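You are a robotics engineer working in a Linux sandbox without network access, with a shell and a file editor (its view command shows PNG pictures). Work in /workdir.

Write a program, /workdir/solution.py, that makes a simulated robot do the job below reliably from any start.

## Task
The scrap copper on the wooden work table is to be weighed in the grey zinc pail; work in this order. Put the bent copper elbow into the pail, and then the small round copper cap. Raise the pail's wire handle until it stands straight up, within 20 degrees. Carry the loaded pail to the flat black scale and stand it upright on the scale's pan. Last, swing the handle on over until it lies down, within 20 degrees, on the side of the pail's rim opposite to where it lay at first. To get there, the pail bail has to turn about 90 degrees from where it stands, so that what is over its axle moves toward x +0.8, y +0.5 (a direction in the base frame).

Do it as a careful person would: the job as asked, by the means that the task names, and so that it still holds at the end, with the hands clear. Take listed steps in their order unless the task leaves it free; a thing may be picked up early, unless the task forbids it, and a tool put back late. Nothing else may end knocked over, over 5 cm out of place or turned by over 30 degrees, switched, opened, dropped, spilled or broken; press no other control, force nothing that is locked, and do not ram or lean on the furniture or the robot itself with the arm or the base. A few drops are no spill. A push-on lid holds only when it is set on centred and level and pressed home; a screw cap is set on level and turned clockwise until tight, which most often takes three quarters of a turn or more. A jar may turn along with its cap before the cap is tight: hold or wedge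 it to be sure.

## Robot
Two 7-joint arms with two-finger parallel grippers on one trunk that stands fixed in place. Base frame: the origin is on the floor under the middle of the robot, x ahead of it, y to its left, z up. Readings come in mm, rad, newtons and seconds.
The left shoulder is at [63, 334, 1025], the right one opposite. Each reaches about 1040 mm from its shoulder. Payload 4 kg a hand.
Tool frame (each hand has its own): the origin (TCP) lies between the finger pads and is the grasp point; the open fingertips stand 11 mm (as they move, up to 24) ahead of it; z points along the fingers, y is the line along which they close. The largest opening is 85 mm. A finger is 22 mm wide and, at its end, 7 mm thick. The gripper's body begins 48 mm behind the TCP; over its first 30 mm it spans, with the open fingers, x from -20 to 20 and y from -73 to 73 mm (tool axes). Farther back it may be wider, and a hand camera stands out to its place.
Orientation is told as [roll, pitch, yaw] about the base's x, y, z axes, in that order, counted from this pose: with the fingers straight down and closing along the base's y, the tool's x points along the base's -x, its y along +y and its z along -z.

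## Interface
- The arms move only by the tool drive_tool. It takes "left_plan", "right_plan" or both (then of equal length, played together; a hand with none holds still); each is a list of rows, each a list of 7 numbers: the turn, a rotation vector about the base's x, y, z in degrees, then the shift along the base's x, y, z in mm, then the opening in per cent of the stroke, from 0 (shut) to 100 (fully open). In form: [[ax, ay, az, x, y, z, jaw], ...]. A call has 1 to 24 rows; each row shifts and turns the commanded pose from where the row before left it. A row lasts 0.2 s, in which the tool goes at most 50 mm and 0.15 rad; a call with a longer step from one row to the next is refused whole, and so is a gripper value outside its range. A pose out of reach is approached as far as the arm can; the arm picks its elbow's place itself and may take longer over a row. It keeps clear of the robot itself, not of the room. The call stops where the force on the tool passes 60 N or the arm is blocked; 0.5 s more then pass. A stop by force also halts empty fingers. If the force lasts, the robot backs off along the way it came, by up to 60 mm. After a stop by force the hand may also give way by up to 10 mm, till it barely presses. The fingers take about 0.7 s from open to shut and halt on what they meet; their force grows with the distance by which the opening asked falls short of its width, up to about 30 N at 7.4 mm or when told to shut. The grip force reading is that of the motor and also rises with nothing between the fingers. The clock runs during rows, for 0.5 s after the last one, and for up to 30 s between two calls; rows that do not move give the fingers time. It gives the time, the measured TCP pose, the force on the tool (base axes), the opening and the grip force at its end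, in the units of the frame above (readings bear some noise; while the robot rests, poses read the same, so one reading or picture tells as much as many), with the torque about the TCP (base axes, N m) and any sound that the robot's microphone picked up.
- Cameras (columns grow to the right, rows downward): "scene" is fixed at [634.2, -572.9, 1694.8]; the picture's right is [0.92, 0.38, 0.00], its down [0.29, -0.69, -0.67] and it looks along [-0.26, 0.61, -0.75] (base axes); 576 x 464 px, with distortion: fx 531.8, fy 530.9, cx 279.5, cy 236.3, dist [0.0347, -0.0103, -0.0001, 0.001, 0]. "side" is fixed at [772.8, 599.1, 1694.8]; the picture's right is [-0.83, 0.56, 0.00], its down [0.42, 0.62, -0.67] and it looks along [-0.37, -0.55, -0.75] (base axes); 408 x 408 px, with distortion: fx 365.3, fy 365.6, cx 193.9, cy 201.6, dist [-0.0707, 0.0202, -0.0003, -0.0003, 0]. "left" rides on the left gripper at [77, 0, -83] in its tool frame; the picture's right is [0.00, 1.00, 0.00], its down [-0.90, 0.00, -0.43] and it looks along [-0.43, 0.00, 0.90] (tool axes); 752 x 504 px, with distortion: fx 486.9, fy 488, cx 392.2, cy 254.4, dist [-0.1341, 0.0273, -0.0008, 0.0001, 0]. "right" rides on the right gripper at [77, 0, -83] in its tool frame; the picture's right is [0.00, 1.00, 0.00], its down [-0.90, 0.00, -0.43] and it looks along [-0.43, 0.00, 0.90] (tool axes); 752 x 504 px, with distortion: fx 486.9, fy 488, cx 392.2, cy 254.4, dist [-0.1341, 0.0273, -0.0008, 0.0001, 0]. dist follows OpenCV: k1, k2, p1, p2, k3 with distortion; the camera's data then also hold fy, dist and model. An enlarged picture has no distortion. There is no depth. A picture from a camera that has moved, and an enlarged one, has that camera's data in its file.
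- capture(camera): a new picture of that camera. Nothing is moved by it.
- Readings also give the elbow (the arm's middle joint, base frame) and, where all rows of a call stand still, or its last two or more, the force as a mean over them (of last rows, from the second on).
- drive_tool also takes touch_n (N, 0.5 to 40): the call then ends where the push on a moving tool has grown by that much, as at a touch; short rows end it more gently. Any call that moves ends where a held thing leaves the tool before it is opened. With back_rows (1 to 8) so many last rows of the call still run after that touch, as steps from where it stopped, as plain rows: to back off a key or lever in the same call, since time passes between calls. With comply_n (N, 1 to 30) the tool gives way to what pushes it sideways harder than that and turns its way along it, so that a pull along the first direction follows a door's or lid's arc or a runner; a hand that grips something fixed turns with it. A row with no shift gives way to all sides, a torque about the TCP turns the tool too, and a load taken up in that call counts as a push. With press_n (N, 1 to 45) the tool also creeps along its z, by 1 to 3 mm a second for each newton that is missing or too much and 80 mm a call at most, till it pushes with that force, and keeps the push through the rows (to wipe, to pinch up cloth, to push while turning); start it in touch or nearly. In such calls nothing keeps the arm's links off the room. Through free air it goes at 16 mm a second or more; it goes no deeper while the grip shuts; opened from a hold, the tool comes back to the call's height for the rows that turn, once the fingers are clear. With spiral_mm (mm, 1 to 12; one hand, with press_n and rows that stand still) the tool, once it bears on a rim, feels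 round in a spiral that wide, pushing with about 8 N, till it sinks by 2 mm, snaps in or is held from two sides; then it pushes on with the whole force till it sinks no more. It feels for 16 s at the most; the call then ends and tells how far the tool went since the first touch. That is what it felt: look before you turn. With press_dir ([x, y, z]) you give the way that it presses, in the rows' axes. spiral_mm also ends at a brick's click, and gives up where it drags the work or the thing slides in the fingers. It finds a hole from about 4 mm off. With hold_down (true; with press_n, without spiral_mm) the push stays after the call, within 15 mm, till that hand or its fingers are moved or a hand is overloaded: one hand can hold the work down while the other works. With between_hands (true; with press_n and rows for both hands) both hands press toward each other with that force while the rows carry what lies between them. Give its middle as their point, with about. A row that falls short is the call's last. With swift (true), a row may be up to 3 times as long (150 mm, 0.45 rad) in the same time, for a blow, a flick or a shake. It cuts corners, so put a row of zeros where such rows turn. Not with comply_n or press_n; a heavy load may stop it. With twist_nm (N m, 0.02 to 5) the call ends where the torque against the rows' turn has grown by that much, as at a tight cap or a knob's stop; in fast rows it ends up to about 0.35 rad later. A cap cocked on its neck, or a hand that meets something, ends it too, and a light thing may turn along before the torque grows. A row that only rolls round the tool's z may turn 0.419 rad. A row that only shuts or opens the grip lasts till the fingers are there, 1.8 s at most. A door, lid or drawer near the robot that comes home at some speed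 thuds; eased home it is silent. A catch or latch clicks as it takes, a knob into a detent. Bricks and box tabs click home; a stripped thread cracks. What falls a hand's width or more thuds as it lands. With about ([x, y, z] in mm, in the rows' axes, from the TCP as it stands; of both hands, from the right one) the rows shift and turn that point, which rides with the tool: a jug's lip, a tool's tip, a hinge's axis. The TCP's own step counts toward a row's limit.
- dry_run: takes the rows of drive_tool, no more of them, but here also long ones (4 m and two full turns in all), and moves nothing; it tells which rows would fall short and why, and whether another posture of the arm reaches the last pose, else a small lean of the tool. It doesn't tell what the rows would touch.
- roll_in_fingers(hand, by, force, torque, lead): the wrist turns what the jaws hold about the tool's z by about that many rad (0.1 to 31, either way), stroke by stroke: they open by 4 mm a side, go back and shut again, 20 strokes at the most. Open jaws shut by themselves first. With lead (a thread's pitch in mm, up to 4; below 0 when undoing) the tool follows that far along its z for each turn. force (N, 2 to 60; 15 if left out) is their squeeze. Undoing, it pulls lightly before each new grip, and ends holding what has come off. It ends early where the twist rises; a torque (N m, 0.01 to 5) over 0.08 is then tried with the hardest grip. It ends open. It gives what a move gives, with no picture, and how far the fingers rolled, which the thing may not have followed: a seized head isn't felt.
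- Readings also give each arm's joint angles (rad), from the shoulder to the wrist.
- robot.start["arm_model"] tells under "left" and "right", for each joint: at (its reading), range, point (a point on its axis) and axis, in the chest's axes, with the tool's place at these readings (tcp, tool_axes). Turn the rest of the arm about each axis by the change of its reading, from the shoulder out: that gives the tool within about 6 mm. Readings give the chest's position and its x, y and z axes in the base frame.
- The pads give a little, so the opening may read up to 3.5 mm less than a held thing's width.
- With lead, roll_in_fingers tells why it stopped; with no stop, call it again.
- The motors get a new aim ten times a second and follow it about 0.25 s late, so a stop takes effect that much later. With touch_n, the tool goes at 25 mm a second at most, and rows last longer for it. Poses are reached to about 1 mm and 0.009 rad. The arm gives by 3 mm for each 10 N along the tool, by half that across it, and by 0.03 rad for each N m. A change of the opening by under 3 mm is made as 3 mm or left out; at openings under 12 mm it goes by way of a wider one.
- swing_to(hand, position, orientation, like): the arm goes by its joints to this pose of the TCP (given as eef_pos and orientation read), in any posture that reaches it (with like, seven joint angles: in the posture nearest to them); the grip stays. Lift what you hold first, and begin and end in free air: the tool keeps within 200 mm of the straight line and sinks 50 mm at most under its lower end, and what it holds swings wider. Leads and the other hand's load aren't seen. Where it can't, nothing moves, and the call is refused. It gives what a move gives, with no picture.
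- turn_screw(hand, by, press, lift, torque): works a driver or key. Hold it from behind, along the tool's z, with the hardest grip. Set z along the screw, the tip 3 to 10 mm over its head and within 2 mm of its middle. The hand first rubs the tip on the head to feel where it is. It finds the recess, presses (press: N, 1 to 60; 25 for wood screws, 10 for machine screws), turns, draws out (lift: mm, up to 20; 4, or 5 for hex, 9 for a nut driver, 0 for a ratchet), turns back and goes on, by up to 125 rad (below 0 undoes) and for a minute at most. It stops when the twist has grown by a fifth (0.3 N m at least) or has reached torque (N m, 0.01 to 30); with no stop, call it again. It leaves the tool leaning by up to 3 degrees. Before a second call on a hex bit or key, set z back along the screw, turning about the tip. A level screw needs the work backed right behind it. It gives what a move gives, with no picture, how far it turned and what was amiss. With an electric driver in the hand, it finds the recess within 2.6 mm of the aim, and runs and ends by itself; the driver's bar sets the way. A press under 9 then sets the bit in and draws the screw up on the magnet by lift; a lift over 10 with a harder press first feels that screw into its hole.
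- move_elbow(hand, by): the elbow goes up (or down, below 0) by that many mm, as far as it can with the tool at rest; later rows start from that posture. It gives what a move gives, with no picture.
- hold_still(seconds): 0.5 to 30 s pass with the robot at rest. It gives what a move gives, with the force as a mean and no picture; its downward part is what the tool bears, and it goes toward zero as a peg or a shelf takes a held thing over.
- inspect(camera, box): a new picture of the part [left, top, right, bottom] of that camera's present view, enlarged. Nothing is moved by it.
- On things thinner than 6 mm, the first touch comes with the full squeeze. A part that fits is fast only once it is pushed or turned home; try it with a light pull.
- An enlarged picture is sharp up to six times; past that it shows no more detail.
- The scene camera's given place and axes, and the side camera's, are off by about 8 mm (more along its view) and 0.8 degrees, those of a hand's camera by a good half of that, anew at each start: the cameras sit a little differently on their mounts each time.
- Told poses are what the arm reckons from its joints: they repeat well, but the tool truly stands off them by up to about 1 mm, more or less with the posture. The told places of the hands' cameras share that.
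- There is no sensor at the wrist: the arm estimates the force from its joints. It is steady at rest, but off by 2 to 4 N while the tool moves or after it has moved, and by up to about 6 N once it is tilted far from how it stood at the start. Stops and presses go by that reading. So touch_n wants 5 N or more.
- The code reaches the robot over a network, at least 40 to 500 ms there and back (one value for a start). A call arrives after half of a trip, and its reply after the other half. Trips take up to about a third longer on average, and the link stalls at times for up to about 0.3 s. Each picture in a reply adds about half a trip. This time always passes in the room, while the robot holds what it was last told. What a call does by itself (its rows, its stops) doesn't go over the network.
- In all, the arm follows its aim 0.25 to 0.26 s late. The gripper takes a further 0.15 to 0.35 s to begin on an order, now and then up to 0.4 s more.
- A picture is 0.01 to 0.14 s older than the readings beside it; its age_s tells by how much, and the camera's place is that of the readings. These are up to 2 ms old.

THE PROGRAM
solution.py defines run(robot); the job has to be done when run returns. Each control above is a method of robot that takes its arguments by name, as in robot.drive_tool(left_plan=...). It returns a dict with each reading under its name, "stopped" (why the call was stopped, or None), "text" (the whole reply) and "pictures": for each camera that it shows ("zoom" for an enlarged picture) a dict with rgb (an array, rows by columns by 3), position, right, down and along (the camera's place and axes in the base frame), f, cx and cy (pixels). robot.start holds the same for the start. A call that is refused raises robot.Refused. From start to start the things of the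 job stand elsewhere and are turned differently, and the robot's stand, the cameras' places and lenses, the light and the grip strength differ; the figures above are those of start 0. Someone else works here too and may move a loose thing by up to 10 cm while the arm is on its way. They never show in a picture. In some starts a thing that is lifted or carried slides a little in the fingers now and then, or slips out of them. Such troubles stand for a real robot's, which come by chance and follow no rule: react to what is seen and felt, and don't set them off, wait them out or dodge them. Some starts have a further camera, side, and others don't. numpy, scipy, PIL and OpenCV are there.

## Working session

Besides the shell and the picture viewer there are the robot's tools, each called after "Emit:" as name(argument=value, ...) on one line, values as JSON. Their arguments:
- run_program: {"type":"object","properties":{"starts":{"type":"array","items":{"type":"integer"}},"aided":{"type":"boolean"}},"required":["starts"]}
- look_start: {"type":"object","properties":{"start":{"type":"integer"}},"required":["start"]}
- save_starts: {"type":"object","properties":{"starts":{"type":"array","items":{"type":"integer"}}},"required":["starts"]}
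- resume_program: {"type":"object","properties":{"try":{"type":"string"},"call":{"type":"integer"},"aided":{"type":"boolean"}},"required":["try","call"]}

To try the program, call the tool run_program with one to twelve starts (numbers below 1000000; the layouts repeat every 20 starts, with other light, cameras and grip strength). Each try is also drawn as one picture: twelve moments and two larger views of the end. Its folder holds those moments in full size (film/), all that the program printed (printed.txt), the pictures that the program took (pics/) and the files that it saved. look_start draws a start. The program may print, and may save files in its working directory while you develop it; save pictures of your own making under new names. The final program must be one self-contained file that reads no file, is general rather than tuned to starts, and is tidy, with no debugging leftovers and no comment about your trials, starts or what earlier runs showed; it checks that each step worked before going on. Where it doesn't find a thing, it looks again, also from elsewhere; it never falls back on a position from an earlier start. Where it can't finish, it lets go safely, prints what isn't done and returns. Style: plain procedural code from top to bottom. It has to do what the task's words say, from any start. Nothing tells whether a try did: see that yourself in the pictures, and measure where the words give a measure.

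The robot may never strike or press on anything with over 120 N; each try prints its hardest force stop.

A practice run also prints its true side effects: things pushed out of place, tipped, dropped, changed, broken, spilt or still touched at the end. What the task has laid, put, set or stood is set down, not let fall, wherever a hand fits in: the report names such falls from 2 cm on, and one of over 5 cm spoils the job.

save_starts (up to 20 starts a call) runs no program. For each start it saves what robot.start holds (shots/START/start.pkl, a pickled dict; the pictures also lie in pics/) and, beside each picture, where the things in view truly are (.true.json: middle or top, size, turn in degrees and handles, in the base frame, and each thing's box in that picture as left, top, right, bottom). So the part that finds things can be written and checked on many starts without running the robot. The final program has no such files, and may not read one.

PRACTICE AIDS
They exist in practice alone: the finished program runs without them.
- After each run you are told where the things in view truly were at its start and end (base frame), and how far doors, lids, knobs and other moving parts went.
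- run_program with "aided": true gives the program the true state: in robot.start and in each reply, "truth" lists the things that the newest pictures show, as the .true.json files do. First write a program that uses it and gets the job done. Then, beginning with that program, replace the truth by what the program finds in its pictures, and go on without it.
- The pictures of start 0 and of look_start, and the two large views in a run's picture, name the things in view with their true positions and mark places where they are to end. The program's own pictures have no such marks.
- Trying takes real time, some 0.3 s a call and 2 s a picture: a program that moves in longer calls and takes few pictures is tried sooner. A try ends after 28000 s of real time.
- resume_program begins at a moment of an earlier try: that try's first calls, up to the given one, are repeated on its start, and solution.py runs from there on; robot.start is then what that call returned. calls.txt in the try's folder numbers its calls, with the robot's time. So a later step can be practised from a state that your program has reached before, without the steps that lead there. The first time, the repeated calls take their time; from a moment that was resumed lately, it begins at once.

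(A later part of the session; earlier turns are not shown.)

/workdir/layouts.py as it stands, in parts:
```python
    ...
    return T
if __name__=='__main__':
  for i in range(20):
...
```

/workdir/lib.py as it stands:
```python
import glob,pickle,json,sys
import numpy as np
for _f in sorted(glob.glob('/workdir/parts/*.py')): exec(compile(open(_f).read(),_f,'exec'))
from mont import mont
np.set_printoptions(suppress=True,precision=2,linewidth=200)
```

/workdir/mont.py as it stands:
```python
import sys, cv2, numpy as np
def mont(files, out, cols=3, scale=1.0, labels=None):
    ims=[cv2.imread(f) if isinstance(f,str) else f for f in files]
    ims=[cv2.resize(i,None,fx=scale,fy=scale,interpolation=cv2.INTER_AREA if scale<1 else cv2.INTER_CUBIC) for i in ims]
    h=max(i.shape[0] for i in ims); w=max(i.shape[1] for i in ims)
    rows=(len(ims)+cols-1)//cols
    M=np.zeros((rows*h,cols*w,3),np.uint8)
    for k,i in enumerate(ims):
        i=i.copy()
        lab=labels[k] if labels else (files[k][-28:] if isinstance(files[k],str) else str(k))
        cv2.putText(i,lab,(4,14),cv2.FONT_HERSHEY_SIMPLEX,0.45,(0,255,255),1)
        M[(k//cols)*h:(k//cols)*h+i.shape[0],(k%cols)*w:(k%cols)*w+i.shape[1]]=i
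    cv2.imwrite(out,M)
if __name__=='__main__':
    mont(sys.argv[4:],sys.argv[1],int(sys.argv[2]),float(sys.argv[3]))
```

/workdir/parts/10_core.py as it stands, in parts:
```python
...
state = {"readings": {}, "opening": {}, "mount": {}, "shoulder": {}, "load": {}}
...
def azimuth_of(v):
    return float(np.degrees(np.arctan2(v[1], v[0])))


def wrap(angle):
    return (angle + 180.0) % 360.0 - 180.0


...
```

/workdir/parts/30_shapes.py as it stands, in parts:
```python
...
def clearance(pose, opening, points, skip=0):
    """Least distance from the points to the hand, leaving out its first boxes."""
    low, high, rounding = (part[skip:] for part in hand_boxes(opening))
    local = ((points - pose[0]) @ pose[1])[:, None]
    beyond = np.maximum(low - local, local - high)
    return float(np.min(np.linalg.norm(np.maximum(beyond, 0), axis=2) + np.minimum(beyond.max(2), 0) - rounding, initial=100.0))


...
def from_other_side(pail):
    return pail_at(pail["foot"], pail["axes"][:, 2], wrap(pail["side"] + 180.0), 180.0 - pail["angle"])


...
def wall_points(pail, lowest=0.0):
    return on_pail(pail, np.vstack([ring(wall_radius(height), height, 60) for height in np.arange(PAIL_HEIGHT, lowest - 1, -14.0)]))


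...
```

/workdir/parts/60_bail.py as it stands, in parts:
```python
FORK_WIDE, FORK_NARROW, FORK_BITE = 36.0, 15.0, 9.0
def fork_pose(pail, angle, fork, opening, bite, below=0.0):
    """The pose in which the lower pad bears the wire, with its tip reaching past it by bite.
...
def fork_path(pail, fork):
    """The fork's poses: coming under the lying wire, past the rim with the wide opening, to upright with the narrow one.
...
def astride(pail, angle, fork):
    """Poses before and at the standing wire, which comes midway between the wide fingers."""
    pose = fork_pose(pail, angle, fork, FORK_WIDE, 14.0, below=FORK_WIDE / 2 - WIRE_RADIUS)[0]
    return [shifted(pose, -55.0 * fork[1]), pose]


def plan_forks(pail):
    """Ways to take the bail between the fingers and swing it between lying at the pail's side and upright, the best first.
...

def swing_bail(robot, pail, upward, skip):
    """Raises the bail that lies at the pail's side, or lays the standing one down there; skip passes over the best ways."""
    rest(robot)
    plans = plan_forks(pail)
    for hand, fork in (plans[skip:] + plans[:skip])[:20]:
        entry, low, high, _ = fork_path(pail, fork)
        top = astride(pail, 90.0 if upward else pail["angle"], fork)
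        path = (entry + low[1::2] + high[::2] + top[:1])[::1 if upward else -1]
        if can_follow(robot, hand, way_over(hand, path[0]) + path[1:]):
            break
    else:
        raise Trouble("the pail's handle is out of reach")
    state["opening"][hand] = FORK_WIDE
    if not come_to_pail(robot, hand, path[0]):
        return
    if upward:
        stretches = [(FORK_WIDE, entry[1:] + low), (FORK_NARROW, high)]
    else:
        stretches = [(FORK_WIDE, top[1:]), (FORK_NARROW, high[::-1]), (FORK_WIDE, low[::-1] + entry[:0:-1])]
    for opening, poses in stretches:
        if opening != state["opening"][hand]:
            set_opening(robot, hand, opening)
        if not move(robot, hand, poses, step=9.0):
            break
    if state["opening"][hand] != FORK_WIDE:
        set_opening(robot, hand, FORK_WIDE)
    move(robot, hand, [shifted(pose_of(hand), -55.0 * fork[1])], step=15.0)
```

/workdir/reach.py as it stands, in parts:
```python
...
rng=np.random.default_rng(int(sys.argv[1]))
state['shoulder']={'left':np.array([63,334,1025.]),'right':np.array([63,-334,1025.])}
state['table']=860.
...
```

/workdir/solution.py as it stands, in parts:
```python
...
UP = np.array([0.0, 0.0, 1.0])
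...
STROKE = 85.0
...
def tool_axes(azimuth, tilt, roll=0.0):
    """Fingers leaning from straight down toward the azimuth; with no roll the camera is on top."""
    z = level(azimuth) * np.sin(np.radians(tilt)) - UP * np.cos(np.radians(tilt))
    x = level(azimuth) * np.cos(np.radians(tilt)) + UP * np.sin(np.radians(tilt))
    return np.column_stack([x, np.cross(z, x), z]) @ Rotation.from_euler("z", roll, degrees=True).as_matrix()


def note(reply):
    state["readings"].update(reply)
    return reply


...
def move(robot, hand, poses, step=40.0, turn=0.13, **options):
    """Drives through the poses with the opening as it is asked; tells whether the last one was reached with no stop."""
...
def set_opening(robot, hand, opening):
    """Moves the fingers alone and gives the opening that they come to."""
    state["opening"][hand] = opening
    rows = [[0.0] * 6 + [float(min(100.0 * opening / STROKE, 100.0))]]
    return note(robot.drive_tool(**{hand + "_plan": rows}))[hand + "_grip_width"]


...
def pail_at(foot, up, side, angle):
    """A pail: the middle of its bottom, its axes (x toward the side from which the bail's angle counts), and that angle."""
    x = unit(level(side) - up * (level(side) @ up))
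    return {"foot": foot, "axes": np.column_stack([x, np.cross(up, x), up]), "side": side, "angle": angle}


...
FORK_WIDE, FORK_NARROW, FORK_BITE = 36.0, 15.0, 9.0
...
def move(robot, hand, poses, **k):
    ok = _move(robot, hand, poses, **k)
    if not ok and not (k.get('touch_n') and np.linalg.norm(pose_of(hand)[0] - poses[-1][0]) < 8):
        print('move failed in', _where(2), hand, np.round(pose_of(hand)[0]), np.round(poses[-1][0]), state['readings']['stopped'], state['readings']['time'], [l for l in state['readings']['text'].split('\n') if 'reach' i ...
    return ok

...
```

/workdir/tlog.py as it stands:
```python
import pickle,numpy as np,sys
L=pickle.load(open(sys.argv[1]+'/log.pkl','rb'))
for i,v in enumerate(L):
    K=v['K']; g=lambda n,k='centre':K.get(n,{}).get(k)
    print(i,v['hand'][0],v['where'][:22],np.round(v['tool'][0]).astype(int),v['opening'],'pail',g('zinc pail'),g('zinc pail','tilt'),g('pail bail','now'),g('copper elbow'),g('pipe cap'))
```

```bash
cd /workdir && python tlog.py runs/025_start46 | sed -n '12,69p' | sed 's/\.0\b//g' | cut -c1-130; echo; python tlog.py runs/025_start51 | sed -n '26,52p' | sed 's/\.0\b//g' | cut -c1-130
```

```text
11 r pail_shift/bring_to_pa [ 653 -284 1092] 0 pail [631, -257, 930] 0 -0 [642, -226, 873] [566, -190, 871]
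12 r watch/study_pail/put_i [ 549 -221 1188] 85.3 pail [631, -257, 930] 0 -0 [642, -226, 873] [566, -190, 871]
13 r watch/study_pail/put_i [ 562 -314 1188] 85.3 pail [631, -257, 930] 0 -0 [642, -226, 873] [566, -190, 871]
14 l search/put_in_pail [ 529  361 1372] 85.3 pail [631, -257, 930] 0 -0 [642, -226, 873] [566, -190, 871]
15 r search/put_in_pail [ 529 -361 1370] 85.3 pail [631, -257, 930] 0 -0 [642, -226, 873] [566, -190, 871]
16 l watch/search/put_in_pa [ 538  420 1200] 85.3 pail [631, -257, 930] 0 -0 [642, -226, 873] [566, -190, 871]
17 l watch/search/put_in_pa [ 498  204 1190] 85.3 pail [631, -257, 930] 0 -0 [642, -226, 873] [566, -190, 871]
18 r watch/search/put_in_pa [ 524  -80 1190] 85.3 pail [631, -257, 930] 0 -0 [642, -226, 873] [566, -190, 871]
19 r pick_up/put_in_pail [ 562 -186  971] 85.3 pail [634, -258, 930] 0 -0 [644, -227, 873] [566, -190, 871]
20 r pail_shift/bring_to_pa [ 653 -284 1092] 22.1 pail [637, -259, 930] 0 -0 [646, -227, 873] [653, -285, 1073]
21 r watch/study_pail/put_i [ 550 -221 1188] 84.8 pail [637, -259, 930] 0 -0 [646, -227, 873] [654, -281, 875]
22 r watch/study_pail/put_i [ 562 -315 1189] 84.8 pail [637, -259, 930] 0 -0 [646, -227, 873] [654, -281, 875]
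23 r pail_shift/come_to_pai [ 560  -46 1175] 35.9 pail [637, -259, 930] 0 -0 [646, -227, 873] [654, -281, 875]
24 r pail_shift/come_to_pai [ 616 -104 1043] 35.9 pail [637, -259, 930] 0 -0 [646, -227, 873] [654, -281, 875]
25 r watch/study_pail/weigh [ 556 -222 1187] 85.3 pail [635, -265, 930] 0 84.5 [645, -233, 873] [654, -286, 875]
26 r watch/study_pail/weigh [ 569 -316 1188] 85.3 pail [635, -265, 930] 0 84.5 [645, -233, 873] [654, -286, 875]
27 l search/carry_pail/weig [ 531  361 1372] 85.3 pail [635, -265, 930] 0 84.5 [645, -233, 873] [654, -286, 875]
28 r pail_shift/come_to_pai [ 614 -294 1163] 40.3 pail [635, -265, 930] 0 84.5 [645, -233, 873] [654, -286, 875]
29 r pail_shift/come_to_pai [ 620 -287 1134] 40.3 pail [635, -265, 930] 0 84.5 [645, -233, 873] [654, -286, 875]
30 r stand_on_pan/carry_pai [ 638   18 1128] 0 pail [635, -53, 948] 0 -0 [646, -11, 891] [672, -36, 889]
31 l check_scale/stand_on_p [ 531  361 1372] 85.3 pail [635, -53, 948] 0 -0 [646, -11, 891] [672, -36, 889]
32 r stand_on_pan/carry_pai [ 639   89 1128] 0 pail [635, -53, 948] 0 -0 [646, -11, 891] [672, -36, 889]
33 l check_scale/stand_on_p [ 531  361 1372] 85.3 pail [635, -53, 948] 0 -0 [646, -11, 891] [672, -36, 889]
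34 r stand_on_pan/carry_pai [ 638   18 1127] 0 pail [635, -53, 948] 0 -0 [646, -11, 891] [672, -36, 889]
35 l check_scale/stand_on_p [ 531  361 1372] 85.3 pail [635, -53, 948] 0 -0 [646, -11, 891] [672, -36, 889]
36 l check_scale/weigh [ 531  362 1372] 85.3 pail [635, -53, 948] 0 -0 [646, -11, 891] [672, -36, 889]
37 l watch/study_pail/weigh [ 588  166 1187] 85.3 pail [635, -53, 948] 0 -0 [646, -11, 891] [672, -36, 889]
38 l watch/study_pail/weigh [ 551   76 1188] 85.3 pail [635, -53, 948] 0 -0 [646, -11, 891] [672, -36, 889]
39 r watch/study_pail/weigh [ 541  -37 1215] 85.3 pail [635, -53, 948] 0 -0 [646, -11, 891] [672, -36, 889]
40 r watch/study_pail/weigh [ 590 -137 1216] 85.3 pail [635, -53, 948] 0 -0 [646, -11, 891] [672, -36, 889]
41 l pail_shift/come_to_pai [ 598  181 1179] 36.3 pail [635, -53, 948] 0 -0 [646, -11, 891] [672, -36, 889]
42 l pail_shift/come_to_pai [ 636  116 1059] 36.8 pail [635, -53, 948] 0 -0 [646, -11, 891] [672, -36, 889]
43 r watch/study_pail/weigh [ 545  -42 1205] 85.3 pail [630, -56, 948] 0 -0 [639, -11, 891] [668, -37, 889]
44 r watch/study_pail/weigh [ 588 -131 1206] 85.3 pail [630, -56, 948] 0 -0 [639, -11, 891] [668, -37, 889]
45 l pail_shift/come_to_pai [ 603  149 1172] 35.9 pail [630, -56, 948] 0 -0 [639, -11, 891] [668, -37, 889]
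46 l pail_shift/come_to_pai [ 628  103 1072] 35.9 pail [630, -56, 948] 0 -0 [639, -11, 891] [668, -37, 889]
47 r watch/study_pail/weigh [ 540  -44 1204] 85.3 pail [630, -55, 948] 0 -0 [639, -10, 891] [668, -36, 889]
48 r watch/study_pail/weigh [ 584 -134 1207] 85.3 pail [630, -55, 948] 0 -0 [639, -10, 891] [668, -36, 889]
49 l pail_shift/come_to_pai [ 604  150 1172] 35.7 pail [630, -55, 948] 0 -0 [639, -10, 891] [668, -36, 889]
50 l pail_shift/come_to_pai [ 629  104 1072] 35.7 pail [630, -55, 948] 0 -0 [639, -10, 891] [668, -36, 889]
51 r watch/study_pail/weigh [ 539  -44 1205] 85.3 pail [629, -55, 948] 0 -0 [639, -9, 891] [668, -35, 889]
52 r watch/study_pail/weigh [ 583 -132 1206] 85.3 pail [629, -55, 948] 0 -0 [639, -9, 891] [668, -35, 889]
53 l pail_shift/come_to_pai [ 604  176 1178] 35.9 pail [629, -55, 948] 0 -0 [639, -9, 891] [668, -35, 889]
54 l pail_shift/come_to_pai [ 641  109 1060] 35.9 pail [629, -55, 948] 0 -0 [639, -9, 891] [668, -35, 889]
55 r watch/study_pail/weigh [ 539  -44 1205] 85.3 pail [629, -55, 948] 0 89.9 [638, -10, 891] [667, -35, 889]
56 r watch/study_pail/weigh [ 584 -133 1205] 85.3 pail [629, -55, 948] 0 89.9 [638, -10, 891] [667, -35, 889]
57 l search/carry_pail/weig [ 530  361 1371] 85.3 pail [629, -55, 948] 0 89.9 [638, -10, 891] [667, -35, 889]
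58 l pail_shift/come_to_pai [ 607  -15 1148] 40.3 pail [629, -55, 948] 0 89.9 [638, -10, 891] [667, -35, 889]
59 l pail_shift/come_to_pai [ 607  -15 1145] 40.3 pail [629, -55, 948] 0 89.9 [638, -10, 891] [667, -35, 889]
60 l stand_on_pan/carry_pai [ 636   18 1128] 4.4 pail [640, 18, 974] 2 94.4 [646, 63, 916] [676, 38, 914]
61 r check_scale/stand_on_p [ 530 -361 1371] 85.3 pail [640, 18, 974] 2 94.4 [646, 63, 917] [676, 38, 914]
62 l check_scale/weigh [ 531  361 1371] 85.3 pail [640, 16, 948] 0 92.6 [648, 62, 891] [678, 36, 889]
63 r watch/study_pail/weigh [ 542   20 1205] 85.3 pail [640, 16, 948] 0 92.6 [648, 62, 891] [678, 36, 889]
64 r watch/study_pail/weigh [ 595  -66 1205] 85.3 pail [640, 16, 948] 0 92.6 [648, 62, 891] [678, 36, 889]
65 r pail_shift/come_to_pai [ 585   -1 1169] 36.8 pail [640, 16, 948] 0 92.6 [648, 62, 891] [678, 36, 889]
66 r pail_shift/come_to_pai [ 594    1 1147] 36.8 pail [640, 16, 948] 0 92.6 [648, 62, 891] [678, 36, 889]
67 r watch/study_pail/weigh [ 548   19 1204] 85.3 pail [640, 16, 948] 0 180 [648, 62, 891] [678, 36, 889]
68 r watch/study_pail/weigh [ 601  -66 1205] 85.3 pail [640, 16, 948] 0 180 [648, 62, 891] [678, 36, 889]

25 l pail_shift/come_to_pai [ 716 -123 1120] 40.1 pail [751, -159, 930] 0 89.4 [770, -130, 873] [795, -164, 875]
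26 l stand_on_pan/carry_pai [ 688   70 1130] 0 pail [712, -102, 930] 0 78.8 [727, -97, 873] [762, -123, 875]
27 r check_scale/stand_on_p [ 530 -361 1370] 85.1 pail [712, -102, 930] 0 78.8 [727, -97, 873] [762, -123, 875]
28 l check_scale/weigh [ 531  361 1371] 85.1 pail [712, -102, 930] 0 78.8 [727, -97, 873] [762, -123, 875]
29 l watch/study_pail/weigh [ 636  145 1187] 85.1 pail [712, -102, 930] 0 78.8 [727, -97, 873] [762, -123, 875]
30 l watch/study_pail/weigh [ 597   55 1189] 85.1 pail [712, -102, 930] 0 78.8 [727, -97, 873] [762, -123, 875]
31 r watch/study_pail/weigh [ 619  -75 1196] 85.1 pail [712, -102, 930] 0 78.8 [727, -97, 873] [762, -123, 875]
32 r watch/study_pail/weigh [ 657 -183 1198] 85.1 pail [712, -102, 930] 0 78.8 [727, -97, 873] [762, -123, 875]
33 l search/carry_pail/weig [ 530  362 1370] 85.1 pail [712, -102, 930] 0 78.8 [727, -97, 873] [762, -123, 875]
34 l pail_shift/come_to_pai [ 681  -43 1144] 40.5 pail [712, -102, 930] 0 78.8 [727, -97, 873] [762, -123, 875]
35 l pail_shift/come_to_pai [ 691  -52 1118] 40.5 pail [712, -102, 930] 0 78.8 [727, -97, 873] [762, -123, 875]
36 l check_scale/weigh [ 530  360 1371] 85.1 pail [702, -33, 946] 15 -0 [723, -57, 887] [742, -61, 881]
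37 r watch/study_pail/weigh [ 587   21 1185] 85.1 pail [702, -33, 946] 15 -0 [723, -57, 887] [742, -61, 881]
38 r watch/study_pail/weigh [ 639  -68 1186] 85.1 pail [702, -33, 946] 15 -0 [723, -57, 887] [742, -61, 881]
39 r watch/study_pail/weigh [ 612  -34 1201] 85.1 pail [702, -33, 946] 15 89.6 [723, -57, 887] [742, -61, 881]
40 r watch/study_pail/weigh [ 652 -128 1202] 85.1 pail [702, -33, 946] 15 89.6 [723, -57, 887] [742, -61, 881]
41 l search/carry_pail/weig [ 530  361 1370] 85.1 pail [702, -33, 946] 15 89.6 [723, -57, 887] [742, -61, 881]
42 l stand_on_pan/carry_pai [ 689   67 1129] 4.4 pail [677, 81, 972] 7 89 [694, 48, 916] [713, 45, 910]
43 r check_scale/stand_on_p [ 531 -361 1371] 85.1 pail [677, 81, 972] 7 89 [694, 48, 916] [713, 45, 910]
44 l check_scale/weigh [ 531  362 1371] 85.1 pail [685, 80, 948] 0 90.5 [682, 59, 891] [725, 38, 893]
45 r watch/study_pail/weigh [ 589   20 1199] 85.1 pail [685, 80, 948] 0 90.5 [682, 59, 891] [725, 38, 893]
46 r watch/study_pail/weigh [ 639  -70 1200] 85.1 pail [685, 80, 948] 0 90.5 [682, 59, 891] [725, 38, 893]
47 r pail_shift/come_to_pai [ 641   50 1170] 35.9 pail [685, 80, 948] 0 90.5 [682, 59, 891] [725, 38, 893]
48 r pail_shift/come_to_pai [ 648   55 1149] 35.9 pail [685, 80, 948] 0 90.5 [682, 59, 891] [725, 38, 893]
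49 l watch/study_pail/weigh [ 633  156 1207] 85.1 pail [685, 80, 948] 0 180 [682, 59, 891] [725, 38, 893]
50 l watch/study_pail/weigh [ 595   65 1206] 85.1 pail [685, 80, 948] 0 180 [682, 59, 891] [725, 38, 893]
```

```bash
cd /workdir && cat > bel.py <<'EOF'
from lib import *
L=pickle.load(open(sys.argv[1]+'/log.pkl','rb'))
for i in map(int,sys.argv[2:]):
    v=L[i]; p=v['state']['pail']; K=v['K']; yaw=K['zinc pail']['yaw']
    print(i,v['where'][:20],'foot',p['foot'],'side',round(p['side'],1),'angle',p['angle'],'true',K['zinc pail']['centre'],'side',wrap(yaw+90),K['pail bail']['now'],[ (d[0],np.round(d[1:],2)) for d in v['dbg']])
EOF
python bel.py runs/025_start46 23 28 40 41 42 44 45 46 48 49 50 52 53 54 58; python bel.py runs/025_start51 25 32 34 35 38 39 41; cat showlog.py
```

```text
23 pail_shift/come_to_p foot [ 638.42 -258.86  860.38] side 20.0 angle 0.0 true [637.0, -259.0, 930.0] side 20.0 -0.0 [('pail', array([0.84, 0.99, 0.83]))]
28 pail_shift/come_to_p foot [ 636.95 -265.06  860.59] side 20.0 angle 85.0 true [635.0, -265.0, 930.0] side 20.0 84.5 [('pail', array([0.78, 0.99, 0.78]))]
40 watch/study_pail/wei foot [640.6   91.   860.59] side 20.0 angle 85.0 true [635.0, -53.0, 948.0] side 19.0 -0.0 [('pail', array([1., 1., 1.])), ('bail', array([ 44.6 , -25.97])), ('load cap', array([369.5 ,  40.26,  23.  ])), ('load elbow', array([710.5 ,  44.09,  34.39])), ('load cap', array([370.  ,  40.12,  23.  ])), ('load elbow', array([754.  ,  45.05,  36.04]))]
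41 pail_shift/come_to_p foot [636.11 -52.   878.58] side 18.0 angle 0.0 true [635.0, -53.0, 948.0] side 19.0 -0.0 [('pail', array([0.94, 1.  , 0.94]))]
42 pail_shift/come_to_p foot [636.11 -52.   878.58] side 18.0 angle 0.0 true [635.0, -53.0, 948.0] side 19.0 -0.0 [('pail', array([0.76, 0.98, 0.74]))]
44 watch/study_pail/wei foot [636.11 -52.   878.58] side 18.0 angle 0.0 true [630.0, -56.0, 948.0] side 21.0 -0.0 [('pail', array([1., 1., 1.])), ('bail', array([ 47.33, -28.57])), ('load cap', array([360.5 ,  42.04,  23.  ])), ('load elbow', array([687.  ,  43.1 ,  41.69])), ('load cap', array([366.  ,  42.05,  22.  ])), ('load elbow', array([769.  ,  42.51,  43.71]))]
45 pail_shift/come_to_p foot [630.77 -54.89 878.46] side 21.5 angle 0.0 true [630.0, -56.0, 948.0] side 21.0 -0.0 [('pail', array([0.86, 0.95, 0.82]))]
46 pail_shift/come_to_p foot [630.77 -54.89 878.46] side 21.5 angle 0.0 true [630.0, -56.0, 948.0] side 21.0 -0.0 [('pail', array([0.77, 0.96, 0.73]))]
48 watch/study_pail/wei foot [630.77 -54.89 878.46] side 21.5 angle 0.0 true [630.0, -55.0, 948.0] side 21.0 -0.0 [('pail', array([1.  , 0.99, 0.99])), ('bail', array([ 43.42, -24.72])), ('load cap', array([363.5 ,  42.04,  23.  ])), ('load elbow', array([703.5 ,  47.19,  34.2 ])), ('load cap', array([362.  ,  42.26,  23.  ])), ('load elbow', array([761.5 ,  42.81,  42.92]))]
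49 pail_shift/come_to_p foot [630.66 -54.05 878.39] side 21.0 angle 0.0 true [630.0, -55.0, 948.0] side 21.0 -0.0 [('pail', array([0.86, 0.94, 0.81]))]
50 pail_shift/come_to_p foot [630.66 -54.05 878.39] side 21.0 angle 0.0 true [630.0, -55.0, 948.0] side 21.0 -0.0 [('pail', array([0.75, 0.97, 0.72]))]
52 watch/study_pail/wei foot [630.66 -54.05 878.39] side 21.0 angle 0.0 true [629.0, -55.0, 948.0] side 22.0 -0.0 [('pail', array([1.  , 0.97, 0.97])), ('bail', array([ 39.13, -27.1 ])), ('load cap', array([366.  ,  41.15,  23.  ])), ('load elbow', array([714.5 ,  42.61,  42.7 ])), ('load cap', array([371.5 ,  42.71,  23.  ])), ('load elbow', array([781.5 ,  43.34,  42.89]))]
53 pail_shift/come_to_p foot [630.7  -53.36 878.34] side 23.0 angle 0.0 true [629.0, -55.0, 948.0] side 22.0 -0.0 [('pail', array([0.85, 0.97, 0.82]))]
54 pail_shift/come_to_p foot [630.7  -53.36 878.34] side 23.0 angle 0.0 true [629.0, -55.0, 948.0] side 22.0 -0.0 [('pail', array([0.7 , 0.98, 0.68]))]
58 pail_shift/come_to_p foot [630.1  -53.33 878.22] side 22.0 angle 90.5 true [629.0, -55.0, 948.0] side 22.0 89.9 [('pail', array([0.62, 0.97, 0.6 ]))]
25 pail_shift/come_to_p foot [ 752.82 -158.14  861.26] side 41.5 angle 90.0 true [751.0, -159.0, 930.0] side 41.0 89.4 [('pail', array([0.54, 0.88, 0.48]))]
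32 watch/study_pail/wei foot [688.7   69.4  861.26] side 41.5 angle 90.0 true [712.0, -102.0, 930.0] side 43.0 78.8 [('pail', array([1.  , 0.92, 0.92])), ('bail', array([-17.8 ,  86.94])), ('load cap', array([354.  ,  54.72,  21.83])), ('load elbow', array([713.5 ,  13.89,  33.09])), ('load cap', array([288.5 ,  56.57,  21.89])), ('load elbow', array([723.  ,  14.93,  34.88]))]
34 pail_shift/come_to_p foot [ 713.22 -100.49  860.91] side 43.5 angle 79.5 true [712.0, -102.0, 930.0] side 43.0 78.8 [('pail', array([0.55, 0.94, 0.52]))]
35 pail_shift/come_to_p foot [ 713.22 -100.49  860.91] side 43.5 angle 79.5 true [712.0, -102.0, 930.0] side 43.0 78.8 [('pail', array([0.52, 0.95, 0.49]))]
38 watch/study_pail/wei foot [697.8   24.3  860.91] side 43.5 angle 79.5 true [702.0, -33.0, 946.0] side 46.0 -0.0 [('pail', array([0.96, 0.96, 0.92])), ('bail', array([ 46.28, -27.86])), ('load elbow', array([836.5 ,  44.99,  46.  ])), ('load elbow', array([806.5 ,  49.4 ,  45.92]))]
39 watch/study_pail/wei foot [703.91 -15.47 878.51] side 47.0 angle 0.0 true [702.0, -33.0, 946.0] side 47.0 89.6 []
41 search/carry_pail/we foot [702.96 -16.26 878.42] side 47.0 angle 90.5 true [702.0, -33.0, 946.0] side 47.0 89.6 [('scale', array([0.62, 1.  , 1.09]))]
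import pickle,sys,cv2,numpy as np
from mont import mont
L=pickle.load(open(sys.argv[1]+'/log.pkl','rb'))
idx=[int(a) for a in sys.argv[4:]] or range(len(L))
mont([L[i]['rgb'][:,:,::-1] for i in idx],'view/log.png',int(sys.argv[2]),float(sys.argv[3]),[f"{i} {L[i]['hand'][0]} {L[i]['where'][:34]}" for i in idx])
```

```bash
cd /workdir && cat > forks.py <<'EOF'
from lib import *
state['shoulder']={'left':np.array([63,334,1025.]),'right':np.array([63,-334,1025.])}
def describe(pail,hand,fork):
    along,z,flip=fork; az=azimuth_of(z); tilt=np.degrees(np.arccos(-z[2]))
    sq=[round(fork_pose(pail,a,fork,FORK_WIDE,FORK_BITE)[1],2) for a in (0,30,60,90)]
    pose,_,deeper=fork_pose(pail,0,fork,FORK_WIDE,FORK_BITE)
    wall=wall_points(pail,84.); entry,low,high,angles=fork_path(pail,fork)
    return f"{hand} along {along} az {az:.0f} tilt {tilt:.0f} flip {flip} skew {wrap(az-(pail['side']+along+180)):.0f} sq {sq} x.deeper {pose[1][:,0]@deeper:.2f} fingers-wall {[round(clearance(p,FORK_WIDE,wall),1) for p in entry[1:]+low]}"
if __name__=='__main__':
  for run in sys.argv[1:]:
    try: L=pickle.load(open(run+'/log.pkl','rb'))
    except FileNotFoundError: continue
    for i,v in enumerate(L):
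        if 'swing_bail' in v['where'] and 'swing_bail' not in L[i+1]['where']:
            p=v['state']['pail']; up=not 45<p['angle']<135
            q=p if up and p['angle']<90 else from_other_side(p)
            for hand,fork in plan_forks(q):
                if hand!=v['hand']: continue
                pose=fork_path(q,fork)[0][0] if up else astride(q,q['angle'],fork)[0]
                if np.linalg.norm(pose[0]-v['tool'][0])<3 and np.abs(pose[1]-v['tool'][1]).max()<0.05:
                    a,b=v['K'],L[i+2]['K']
                    print(run[5:],i,'up' if up else 'down','side',round(q['side']),describe(q,hand,fork),'->',b['pail bail']['now'],'moved',np.subtract(b['zinc pail']['centre'],a['zinc pail']['centre'])[:2]); break
EOF
python forks.py runs/025_start46; grep -n "" runs/025_start46/calls.txt | sed -n '135,160p' | cut -c1-170
```

```text
025_start46 24 up side 20 right along 56.25 az -45 tilt 65 flip 1 skew 59 sq [0.74, 0.74, 0.82, 0.92] x.deeper -0.77 fingers-wall [16.3, 10.8, 8.5, 5.5, 3.8, 5.5, 8.8, 13.5] -> 84.5 moved [-2. -6.]
025_start46 42 up side 18 left along 56.25 az -60 tilt 65 flip 1 skew 46 sq [0.83, 0.86, 0.92, 0.98] x.deeper -0.65 fingers-wall [17.6, 9.7, 7.5, 4.8, 2.3, 5.2, 8.1, 14.0] -> -0.0 moved [-5. -3.]
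025_start46 46 up side 22 left along 56.25 az -60 tilt 55 flip 1 skew 42 sq [0.73, 0.81, 0.92, 0.99] x.deeper -0.55 fingers-wall [16.2, 10.4, 8.6, 5.3, 2.7, 5.3, 6.0, 10.7] -> -0.0 moved [0. 1.]
025_start46 50 up side 21 left along 56.25 az -60 tilt 55 flip 1 skew 43 sq [0.72, 0.81, 0.92, 0.99] x.deeper -0.56 fingers-wall [16.1, 10.5, 8.6, 5.4, 2.7, 5.4, 6.1, 10.7] -> -0.0 moved [-1.  0.]
025_start46 54 up side 23 left along 45.0 az -60 tilt 65 flip 1 skew 52 sq [0.8, 0.86, 0.94, 0.99] x.deeper -0.71 fingers-wall [17.7, 10.0, 9.5, 7.1, 5.0, 5.5, 10.0, 18.2] -> 89.9 moved [0. 0.]
025_start46 66 down side -158 right along 0.0 az 15 tilt 45 flip 1 skew -8 sq [0.7, 0.96, 0.97, 0.71] x.deeper 0.09 fingers-wall [15.6, 10.2, 10.1, 6.6, 4.5, 4.5, 14.1, 27.0] -> 180.0 moved [0. 0.]
135:135 284.5 s drive_tool
136:136 284.8 s capture
137:137 288.2 s drive_tool
138:138 288.6 s dry_run
139:139 291.9 s drive_tool
140:140 292.2 s capture
141:141 294.4 s drive_tool
142:142 294.6 s capture
143:143 299.8 s drive_tool
144:144 301.2 s drive_tool
145:145 303.1 s drive_tool
146:146 304.8 s drive_tool
147:147 306.4 s drive_tool
148:148 310.4 s drive_tool
149:149 312.2 s drive_tool
150:150 315.5 s drive_tool
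151:151 315.8 s capture
152:152 318.9 s drive_tool
153:153 319.1 s capture
154:154 322.8 s drive_tool
155:155 323.2 s dry_run
156:156 326.7 s drive_tool
157:157 327.0 s capture
158:158 329.0 s drive_tool
159:159 329.2 s capture
160:160 334.5 s drive_tool
```

```bash
cd /workdir && (python forks.py runs/022_start2[0-9] > /tmp/f1.txt & python forks.py runs/023_start3[0-9] > /tmp/f2.txt; wait); cat /tmp/f1.txt /tmp/f2.txt | sed 's/fingers-wall/fw/; s/^02._start//'
```

```text
20 14 up side -148 right along 0.0 az 45 tilt 45 flip -1 skew 13 sq [0.7, 0.96, 0.97, 0.72] x.deeper 0.16 fw [15.9, 9.7, 10.2, 6.7, 4.5, 4.7, 14.4, 27.1] -> 91.6 moved [0. 0.]
20 24 down side 32 left along 45.0 az -60 tilt 65 flip 1 skew 42 sq [0.85, 0.92, 0.98, 1.0] x.deeper -0.61 fw [18.8, 9.8, 8.8, 6.8, 3.9, 5.2, 10.0, 19.1] -> 180.0 moved [0. 0.]
21 14 up side 102 right along 22.5 az -45 tilt 45 flip 1 skew 10 sq [0.7, 0.95, 0.99, 0.8] x.deeper -0.12 fw [15.8, 9.7, 10.1, 6.5, 4.3, 4.2, 10.9, 22.4] -> 90.9 moved [0. 0.]
21 24 down side -77 right along -22.5 az 60 tilt 55 flip -1 skew -20 sq [0.8, 0.98, 0.97, 0.78] x.deeper -0.29 fw [17.3, 9.2, 9.0, 5.3, 3.5, 3.1, 13.1, 24.2] -> 180.0 moved [0. 0.]
22 14 up side 97 right along 22.5 az -45 tilt 55 flip 1 skew 16 sq [0.81, 0.98, 0.96, 0.75] x.deeper -0.22 fw [17.4, 9.3, 8.7, 5.3, 3.4, 3.3, 12.7, 23.9] -> 90.6 moved [0. 0.]
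22 24 down side -82 right along -22.5 az 45 tilt 55 flip -1 skew -30 sq [0.78, 0.97, 0.99, 0.84] x.deeper -0.41 fw [16.9, 9.3, 9.4, 5.9, 4.2, 4.0, 13.1, 24.9] -> 180.0 moved [0. 0.]
23 14 up side 10 left along 56.25 az -60 tilt 65 flip 1 skew 54 sq [0.79, 0.79, 0.86, 0.95] x.deeper -0.73 fw [16.9, 10.6, 8.1, 5.1, 3.2, 5.4, 8.4, 13.5] -> 88.8 moved [-1. -2.]
23 24 down side -171 right along 0.0 az 0 tilt 45 flip 1 skew -9 sq [0.7, 0.96, 0.97, 0.71] x.deeper 0.11 fw [15.7, 10.1, 10.1, 6.6, 4.5, 4.6, 14.2, 27.1] -> 180.0 moved [0. 0.]
24 16 up side -150 right along 0.0 az 30 tilt 45 flip -1 skew 0 sq [0.71, 0.97, 0.97, 0.71] x.deeper -0.00 fw [15.6, 10.2, 10.0, 6.0, 4.4, 3.8, 14.0, 26.6] -> 91.8 moved [0. 0.]
24 26 down side 30 left along 45.0 az -60 tilt 65 flip 1 skew 45 sq [0.83, 0.91, 0.97, 1.0] x.deeper -0.64 fw [18.6, 9.9, 9.0, 6.8, 4.2, 5.3, 9.9, 18.9] -> 180.0 moved [0. 0.]
25 16 up side -4 right along -56.25 az 60 tilt 65 flip -1 skew -59 sq [0.74, 0.74, 0.82, 0.92] x.deeper -0.78 fw [16.3, 10.8, 8.6, 5.6, 3.8, 5.5, 8.9, 13.5] -> 83.9 moved [-3.  5.]
25 28 down side 174 right along 0.0 az 0 tilt 45 flip 1 skew 6 sq [0.71, 0.97, 0.97, 0.71] x.deeper -0.07 fw [15.6, 10.2, 10.1, 6.5, 4.5, 4.3, 14.0, 26.9] -> 180.0 moved [ 0. -1.]
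26 16 up side 20 right along 56.25 az -45 tilt 65 flip 1 skew 59 sq [0.74, 0.74, 0.82, 0.92] x.deeper -0.78 fw [16.3, 10.8, 8.6, 5.6, 3.8, 5.5, 8.9, 13.5] -> 84.2 moved [-2. -6.]
26 26 down side -160 right along 0.0 az 15 tilt 45 flip 1 skew -5 sq [0.71, 0.97, 0.97, 0.71] x.deeper 0.06 fw [15.6, 10.2, 10.1, 6.4, 4.4, 4.2, 14.0, 26.8] -> 180.0 moved [0. 0.]
27 14 up side 163 right along 0.0 az -15 tilt 45 flip 1 skew 2 sq [0.71, 0.97, 0.97, 0.71] x.deeper -0.02 fw [15.6, 10.2, 10.1, 6.2, 4.4, 4.1, 14.0, 26.7] -> 91.3 moved [0. 0.]
27 24 down side -18 right along -56.25 az 60 tilt 65 flip -1 skew -45 sq [0.83, 0.86, 0.92, 0.98] x.deeper -0.64 fw [17.7, 9.7, 7.4, 4.8, 2.2, 5.2, 8.1, 14.1] -> 180.0 moved [-1.  3.]
28 14 up side -92 right along -22.5 az 45 tilt 55 flip -1 skew -20 sq [0.8, 0.98, 0.97, 0.78] x.deeper -0.28 fw [17.3, 9.3, 9.0, 5.3, 3.5, 3.1, 13.1, 24.1] -> 92.3 moved [0. 0.]
28 24 down side 89 left along 22.5 az -45 tilt 55 flip 1 skew 24 sq [0.79, 0.98, 0.98, 0.8] x.deeper -0.33 fw [17.2, 9.1, 9.2, 5.8, 3.8, 3.3, 13.1, 24.4] -> 180.0 moved [-1.  0.]
29 14 up side -12 right along -56.25 az 60 tilt 65 flip -1 skew -52 sq [0.8, 0.81, 0.88, 0.96] x.deeper -0.71 fw [17.1, 10.4, 7.9, 5.0, 2.9, 5.3, 8.3, 13.6] -> 88.2 moved [-1.  2.]
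29 24 down side 168 right along 0.0 az 0 tilt 45 flip 1 skew 12 sq [0.7, 0.96, 0.97, 0.71] x.deeper -0.15 fw [15.9, 9.8, 10.1, 6.7, 4.5, 4.7, 14.4, 27.1] -> 180.0 moved [0. 0.]
30 14 up side 86 right along 22.5 az -45 tilt 65 flip 1 skew 26 sq [0.89, 1.0, 0.94, 0.73] x.deeper -0.40 fw [19.6, 9.6, 7.7, 5.3, 2.7, 2.9, 12.6, 25.0] -> 92.2 moved [0. 0.]
30 24 down side -93 right along -22.5 az 45 tilt 55 flip -1 skew -20 sq [0.8, 0.98, 0.97, 0.77] x.deeper -0.27 fw [17.3, 9.3, 8.9, 5.2, 3.5, 3.1, 13.0, 24.1] -> 180.0 moved [0. 0.]
31 14 up side 42 left along 45.0 az -60 tilt 55 flip 1 skew 33 sq [0.77, 0.9, 0.99, 0.98] x.deeper -0.45 fw [17.2, 9.0, 9.5, 7.0, 3.8, 5.3, 8.9, 17.7] -> 91.0 moved [ 0. -1.]
31 24 down side -138 right along 0.0 az 30 tilt 45 flip -1 skew -12 sq [0.7, 0.96, 0.97, 0.71] x.deeper -0.15 fw [15.9, 9.8, 10.1, 6.7, 4.5, 4.7, 14.4, 27.1] -> 180.0 moved [0. 0.]
32 14 up side 70 right along 22.5 az -45 tilt 55 flip 1 skew 43 sq [0.72, 0.93, 1.0, 0.92] x.deeper -0.56 fw [16.0, 9.4, 10.0, 6.4, 4.8, 4.5, 12.7, 25.1] -> 90.9 moved [0. 0.]
32 24 down side -110 right along -22.5 az 30 tilt 55 flip -1 skew -17 sq [0.81, 0.98, 0.96, 0.76] x.deeper -0.24 fw [17.3, 9.3, 8.8, 5.2, 3.4, 3.3, 12.8, 24.0] -> 180.0 moved [0. 0.]
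33 14 up side 178 right along 0.0 az -15 tilt 45 flip 1 skew -12 sq [0.7, 0.96, 0.97, 0.72] x.deeper 0.15 fw [16.0, 9.7, 10.1, 6.7, 4.5, 4.7, 14.4, 27.1] -> 92.2 moved [0. 0.]
33 24 down side -3 right along -56.25 az 60 tilt 65 flip -1 skew -61 sq [0.72, 0.72, 0.8, 0.91] x.deeper -0.79 fw [16.1, 10.9, 8.7, 5.7, 4.0, 5.5, 9.0, 13.6] -> 180.0 moved [-3.  3.]
34 14 up side -12 right along -56.25 az 75 tilt 65 flip 1 skew -36 sq [0.87, 0.91, 0.97, 1.0] x.deeper 0.54 fw [18.4, 9.0, 6.9, 4.6, 1.2, 4.3, 8.3, 14.1] -> 89.4 moved [0. 0.]
34 24 down side 167 right along 0.0 az -15 tilt 45 flip 1 skew -2 sq [0.71, 0.97, 0.97, 0.71] x.deeper 0.02 fw [15.6, 10.2, 10.1, 6.2, 4.4, 4.1, 14.0, 26.7] -> 180.0 moved [0. 0.]
35 14 up side -152 right along 0.0 az 15 tilt 45 flip -1 skew -13 sq [0.7, 0.96, 0.97, 0.72] x.deeper -0.16 fw [15.9, 9.7, 10.2, 6.7, 4.5, 4.7, 14.4, 27.1] -> 91.4 moved [0. 0.]
35 24 down side 28 left along 56.25 az -60 tilt 55 flip 1 skew 36 sq [0.76, 0.85, 0.95, 1.0] x.deeper -0.48 fw [16.5, 10.0, 8.3, 5.0, 2.1, 3.2, 4.7, 10.4] -> 180.0 moved [0. 0.]
36 19 up side -64 right along -22.5 az 60 tilt 55 flip -1 skew -33 sq [0.77, 0.96, 0.99, 0.86] x.deeper -0.45 fw [16.7, 9.3, 9.5, 6.0, 4.3, 4.1, 13.0, 24.9] -> 92.3 moved [0. 0.]
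36 29 down side 116 right along 22.5 az -15 tilt 55 flip 1 skew 26 sq [0.79, 0.97, 0.98, 0.82] x.deeper -0.36 fw [17.1, 9.2, 9.3, 5.8, 3.9, 3.9, 13.2, 24.6] -> 180.0 moved [-1.  0.]
37 14 up side 154 right along 0.0 az -15 tilt 45 flip 1 skew 12 sq [0.7, 0.96, 0.97, 0.71] x.deeper -0.14 fw [15.9, 9.8, 10.1, 6.7, 4.5, 4.7, 14.4, 27.1] -> 91.7 moved [0. 0.]
37 24 down side -28 right along -56.25 az 60 tilt 65 flip -1 skew -36 sq [0.87, 0.91, 0.97, 1.0] x.deeper -0.54 fw [18.4, 9.0, 6.9, 4.6, 1.2, 4.3, 8.3, 14.1] -> 180.0 moved [0. 0.]
38 14 up side 164 right along 0.0 az -15 tilt 45 flip 1 skew 2 sq [0.71, 0.97, 0.97, 0.71] x.deeper -0.02 fw [15.6, 10.2, 10.1, 6.1, 4.4, 4.0, 14.0, 26.7] -> 91.8 moved [0. 0.]
38 24 down side -17 right along -56.25 az 60 tilt 65 flip -1 skew -47 sq [0.83, 0.85, 0.92, 0.98] x.deeper -0.66 fw [17.5, 9.8, 7.5, 4.9, 2.4, 5.2, 8.1, 14.0] -> 180.0 moved [0. 1.]
39 14 up side 123 right along 22.5 az -30 tilt 45 flip 1 skew 4 sq [0.71, 0.95, 0.98, 0.78] x.deeper -0.06 fw [15.8, 10.2, 10.1, 6.2, 4.2, 4.0, 11.3, 22.6] -> 92.3 moved [0. 0.]
39 24 down side -58 right along -22.5 az 60 tilt 65 flip -1 skew -40 sq [0.86, 0.98, 0.98, 0.85] x.deeper -0.58 fw [18.7, 10.0, 8.2, 5.5, 3.2, 3.4, 13.2, 24.5] -> 180.0 moved [0. 0.]
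```

```bash
cd /workdir && cat > ex13.py <<'EOF'

def run(robot):
    note(robot.start); state['table']=860.
    state['shoulder']={'left':np.array([63,334,1025.]),'right':np.array([63,-334,1025.])}
    state['opening']={'left':FORK_WIDE,'right':STROKE}
    pail=pail_at(np.array([636.11,-52.,878.58]),UP,18.0,0.0); hand='left'
    fork=(56.25,tool_axes(-60,65)[:,2],1)
    entry,low,high,angles=fork_path(pail,fork)
    def tell(tag,pic=False):
        r=robot.capture(camera='scene'); T={t['name']:t for t in r['truth']}
        print(tag,T['zinc pail']['centre'],T['zinc pail']['yaw'],T.get('pail bail',{}).get('now'),state['readings']['left_ft_force'],state['readings']['left_grip_width'])
        if pic: robot.capture(camera='left')
    tell('start')
    for k,p in enumerate(entry[1:]):
        move(robot,hand,[p],step=9.0); tell('entry%d'%k,k==1)
    for a,p in zip(angles,low):
        move(robot,hand,[p],step=9.0); tell('low %.0f'%a,True)
    set_opening(robot,hand,FORK_NARROW); tell('narrow',True)
    for a,p in zip(angles[6:],high):
        move(robot,hand,[p],step=9.0); tell('high %.0f'%a)
EOF
cat parts/*.py ex13.py > solution.py
```

```text
(no output)
```

Emit:
resume_program(try="025_start46", call=142, aided=true)

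```text
start 46: the program ran to its end; ended at 322 s after 37 calls; force stops 0; side effects: zinc pail was let fall 2 cm into its place; picture: runs/026_start46/film.png
truly, at the start (base frame, mm): copper elbow middle [472.0, 399.0, 869.0], turned -61.0 degrees; zinc pail middle [631.0, -257.0, 930.0], turned -71.0 degrees; pipe cap middle [598.0, 162.0, 867.0], turned -92.0 degrees; pail bail middle [688.0, -237.0, 986.0], turned to -0.0 degrees (shut 0.0, open 180.0); kitchen scale pan top [638.0, 20.0, 878.0], turned -90.0 degrees; kitchen scale tare button middle [534.0, -35.0, 879.0], slid to -0.0 (shut 0.0, open 2.0); thread tape middle [510.0, 330.0, 867.0], turned 6.0 degrees; kitchen scale middle [620.0, 20.0, 869.0], turned -90.0 degrees
truly, at the end (base frame, mm): copper elbow middle [640.0, -12.0, 891.0], turned -36.0 degrees; zinc pail middle [631.0, -57.0, 948.0], turned -68.0 degrees; pipe cap middle [669.0, -37.0, 889.0], turned -52.0 degrees; pail bail middle [688.0, -34.0, 1004.0], turned to -0.0 degrees (shut 0.0, open 180.0); kitchen scale pan top [638.0, 20.0, 878.0], turned -90.0 degrees; kitchen scale middle [620.0, 20.0, 869.0], turned -90.0 degrees; kitchen scale tare button middle [534.0, -35.0, 879.0], slid to -0.0 (shut 0.0, open 2.0); drip jug middle [712.0, 207.0, 915.0], turned -160.0 degrees; filter flush valve middle [826.0, -204.0, 1210.0], turned to 0.0 degrees (shut 0.0, open 90.0); main water valve middle [826.0, -400.0, 1160.0], turned to 90.0 degrees (shut 0.0, open 90.0); spin button middle [631.0, 380.0, 948.0], slid to -0.0 (shut 0.0, open 3.0); thread tape middle [510.0, 330.0, 867.0], turned 6.0 degrees; sample beaker middle [920.0, 140.0, 898.0], turned 180.0 degrees; water tester middle [923.0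, -10.0, 868.0], turned 180.0 degrees; tester switch middle [989.0, -10.0, 880.0], slid to 0.0 (shut 0.0, open 12.0); spin dryer cord middle [939.0, 241.0, 890.0]
truly, parts that move: pail bail turns from 0 (shut) to 180 (open) degrees: -0 at the start, -0 to 94.3 on the way, -0 at the end; kitchen scale tare button slides from 0 (shut) to 2 (open) mm: -0 at the start, -0 to -0 on the way, -0 at the end; spin dryer lid turns from 0 (shut) to 95 (open) degrees: -0 at the start, -0 to -0 on the way, -0 at the end; spin button slides from 0 (shut) to 3 (open) mm: -0 at the start, -0 to -0 on the way, -0 at the end; filter flush valve turns from 0 (shut) to 90 (open) degrees: 0 at the start, 0 to 0 on the way, 0 at the end; main water valve turns from 0 (shut) to 90 (open) degrees: 90 at the start, 90 to 90 on the way, 90 at the end; pump motor fan turns from 0 (shut) to 360 (open) degrees: 0 at the start, 0 to 0 on the way, 0 at the end; dehumidifier switch turns from 0 (shut) to 50 (open) degrees: -0 at the start, -0 to -0 on the way, -0 at the end
start [635.0, -53.0, 948.0] -71.0 -0.0 [-3.1, -1.1, -2.6] 36.8
entry0 [635.0, -53.0, 948.0] -71.0 -0.0 [-2.9, 0.2, -1.8] 36.8
entry1 [635.0, -53.0, 948.0] -71.0 -0.0 [-1.5, 1.0, -3.0] 36.3
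low 0 [635.0, -53.0, 948.0] -71.0 -0.0 [-1.0, 0.1, -3.8] 36.8
low 10 [635.0, -53.0, 948.0] -71.0 5.9 [-2.2, 0.3, -4.1] 36.8
low 20 [635.0, -54.0, 948.0] -71.0 15.3 [-1.0, -1.1, -3.4] 36.8
low 30 [635.0, -54.0, 948.0] -71.0 24.9 [-0.4, -2.6, -2.7] 36.8
low 40 [635.0, -56.0, 949.0] -71.0 29.2 [-0.7, -0.3, -3.5] 36.8
low 50 [634.0, -58.0, 949.0] -71.0 34.1 [-0.2, -1.8, -3.8] 36.8
narrow [631.0, -57.0, 948.0] -68.0 -0.0 [-0.6, -2.1, -4.2] 14.7
high 60 [631.0, -57.0, 948.0] -68.0 -0.0 [-1.7, -1.6, -2.9] 14.7
high 68 [631.0, -57.0, 948.0] -68.0 -0.0 [-1.4, -1.2, -3.6] 14.7
high 75 [631.0, -57.0, 948.0] -68.0 -0.0 [-1.2, -2.5, -2.4] 14.7
high 83 [631.0, -57.0, 948.0] -68.0 -0.0 [-1.0, -1.6, -2.6] 14.7
high 90 [631.0, -57.0, 948.0] -68.0 -0.0 [-0.9, -1.4, -3.7] 14.7
```

```bash
cd /workdir && ls runs/026_start46/pics | grep -v json | tr '\n' ' ' && python - <<'EOF'
import glob,cv2
from mont import mont
fs=sorted(glob.glob('runs/026_start46/pics/*left.png'))[-8:]
ims=[cv2.resize(cv2.imread(f)[200:504,226:566],None,fx=1.4,fy=1.4,interpolation=cv2.INTER_CUBIC) for f in fs]
mont(ims,'view/log.png',4,1.0,[f.split('/')[-1] for f in fs])
EOF
```

```text
175_left.png 176_scene.png 178_scene.png 180_scene.png 181_left.png 183_scene.png 184_left.png 186_scene.png 187_left.png 189_scene.png 190_left.png 192_scene.png 193_left.png 195_scene.png 196_left.png 198_scene.png 199_left.png 201_scene.png 202_left.png 204_scene.png 206_scene.png 208_scene.png 210_scene.png 212_scene.png 
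```

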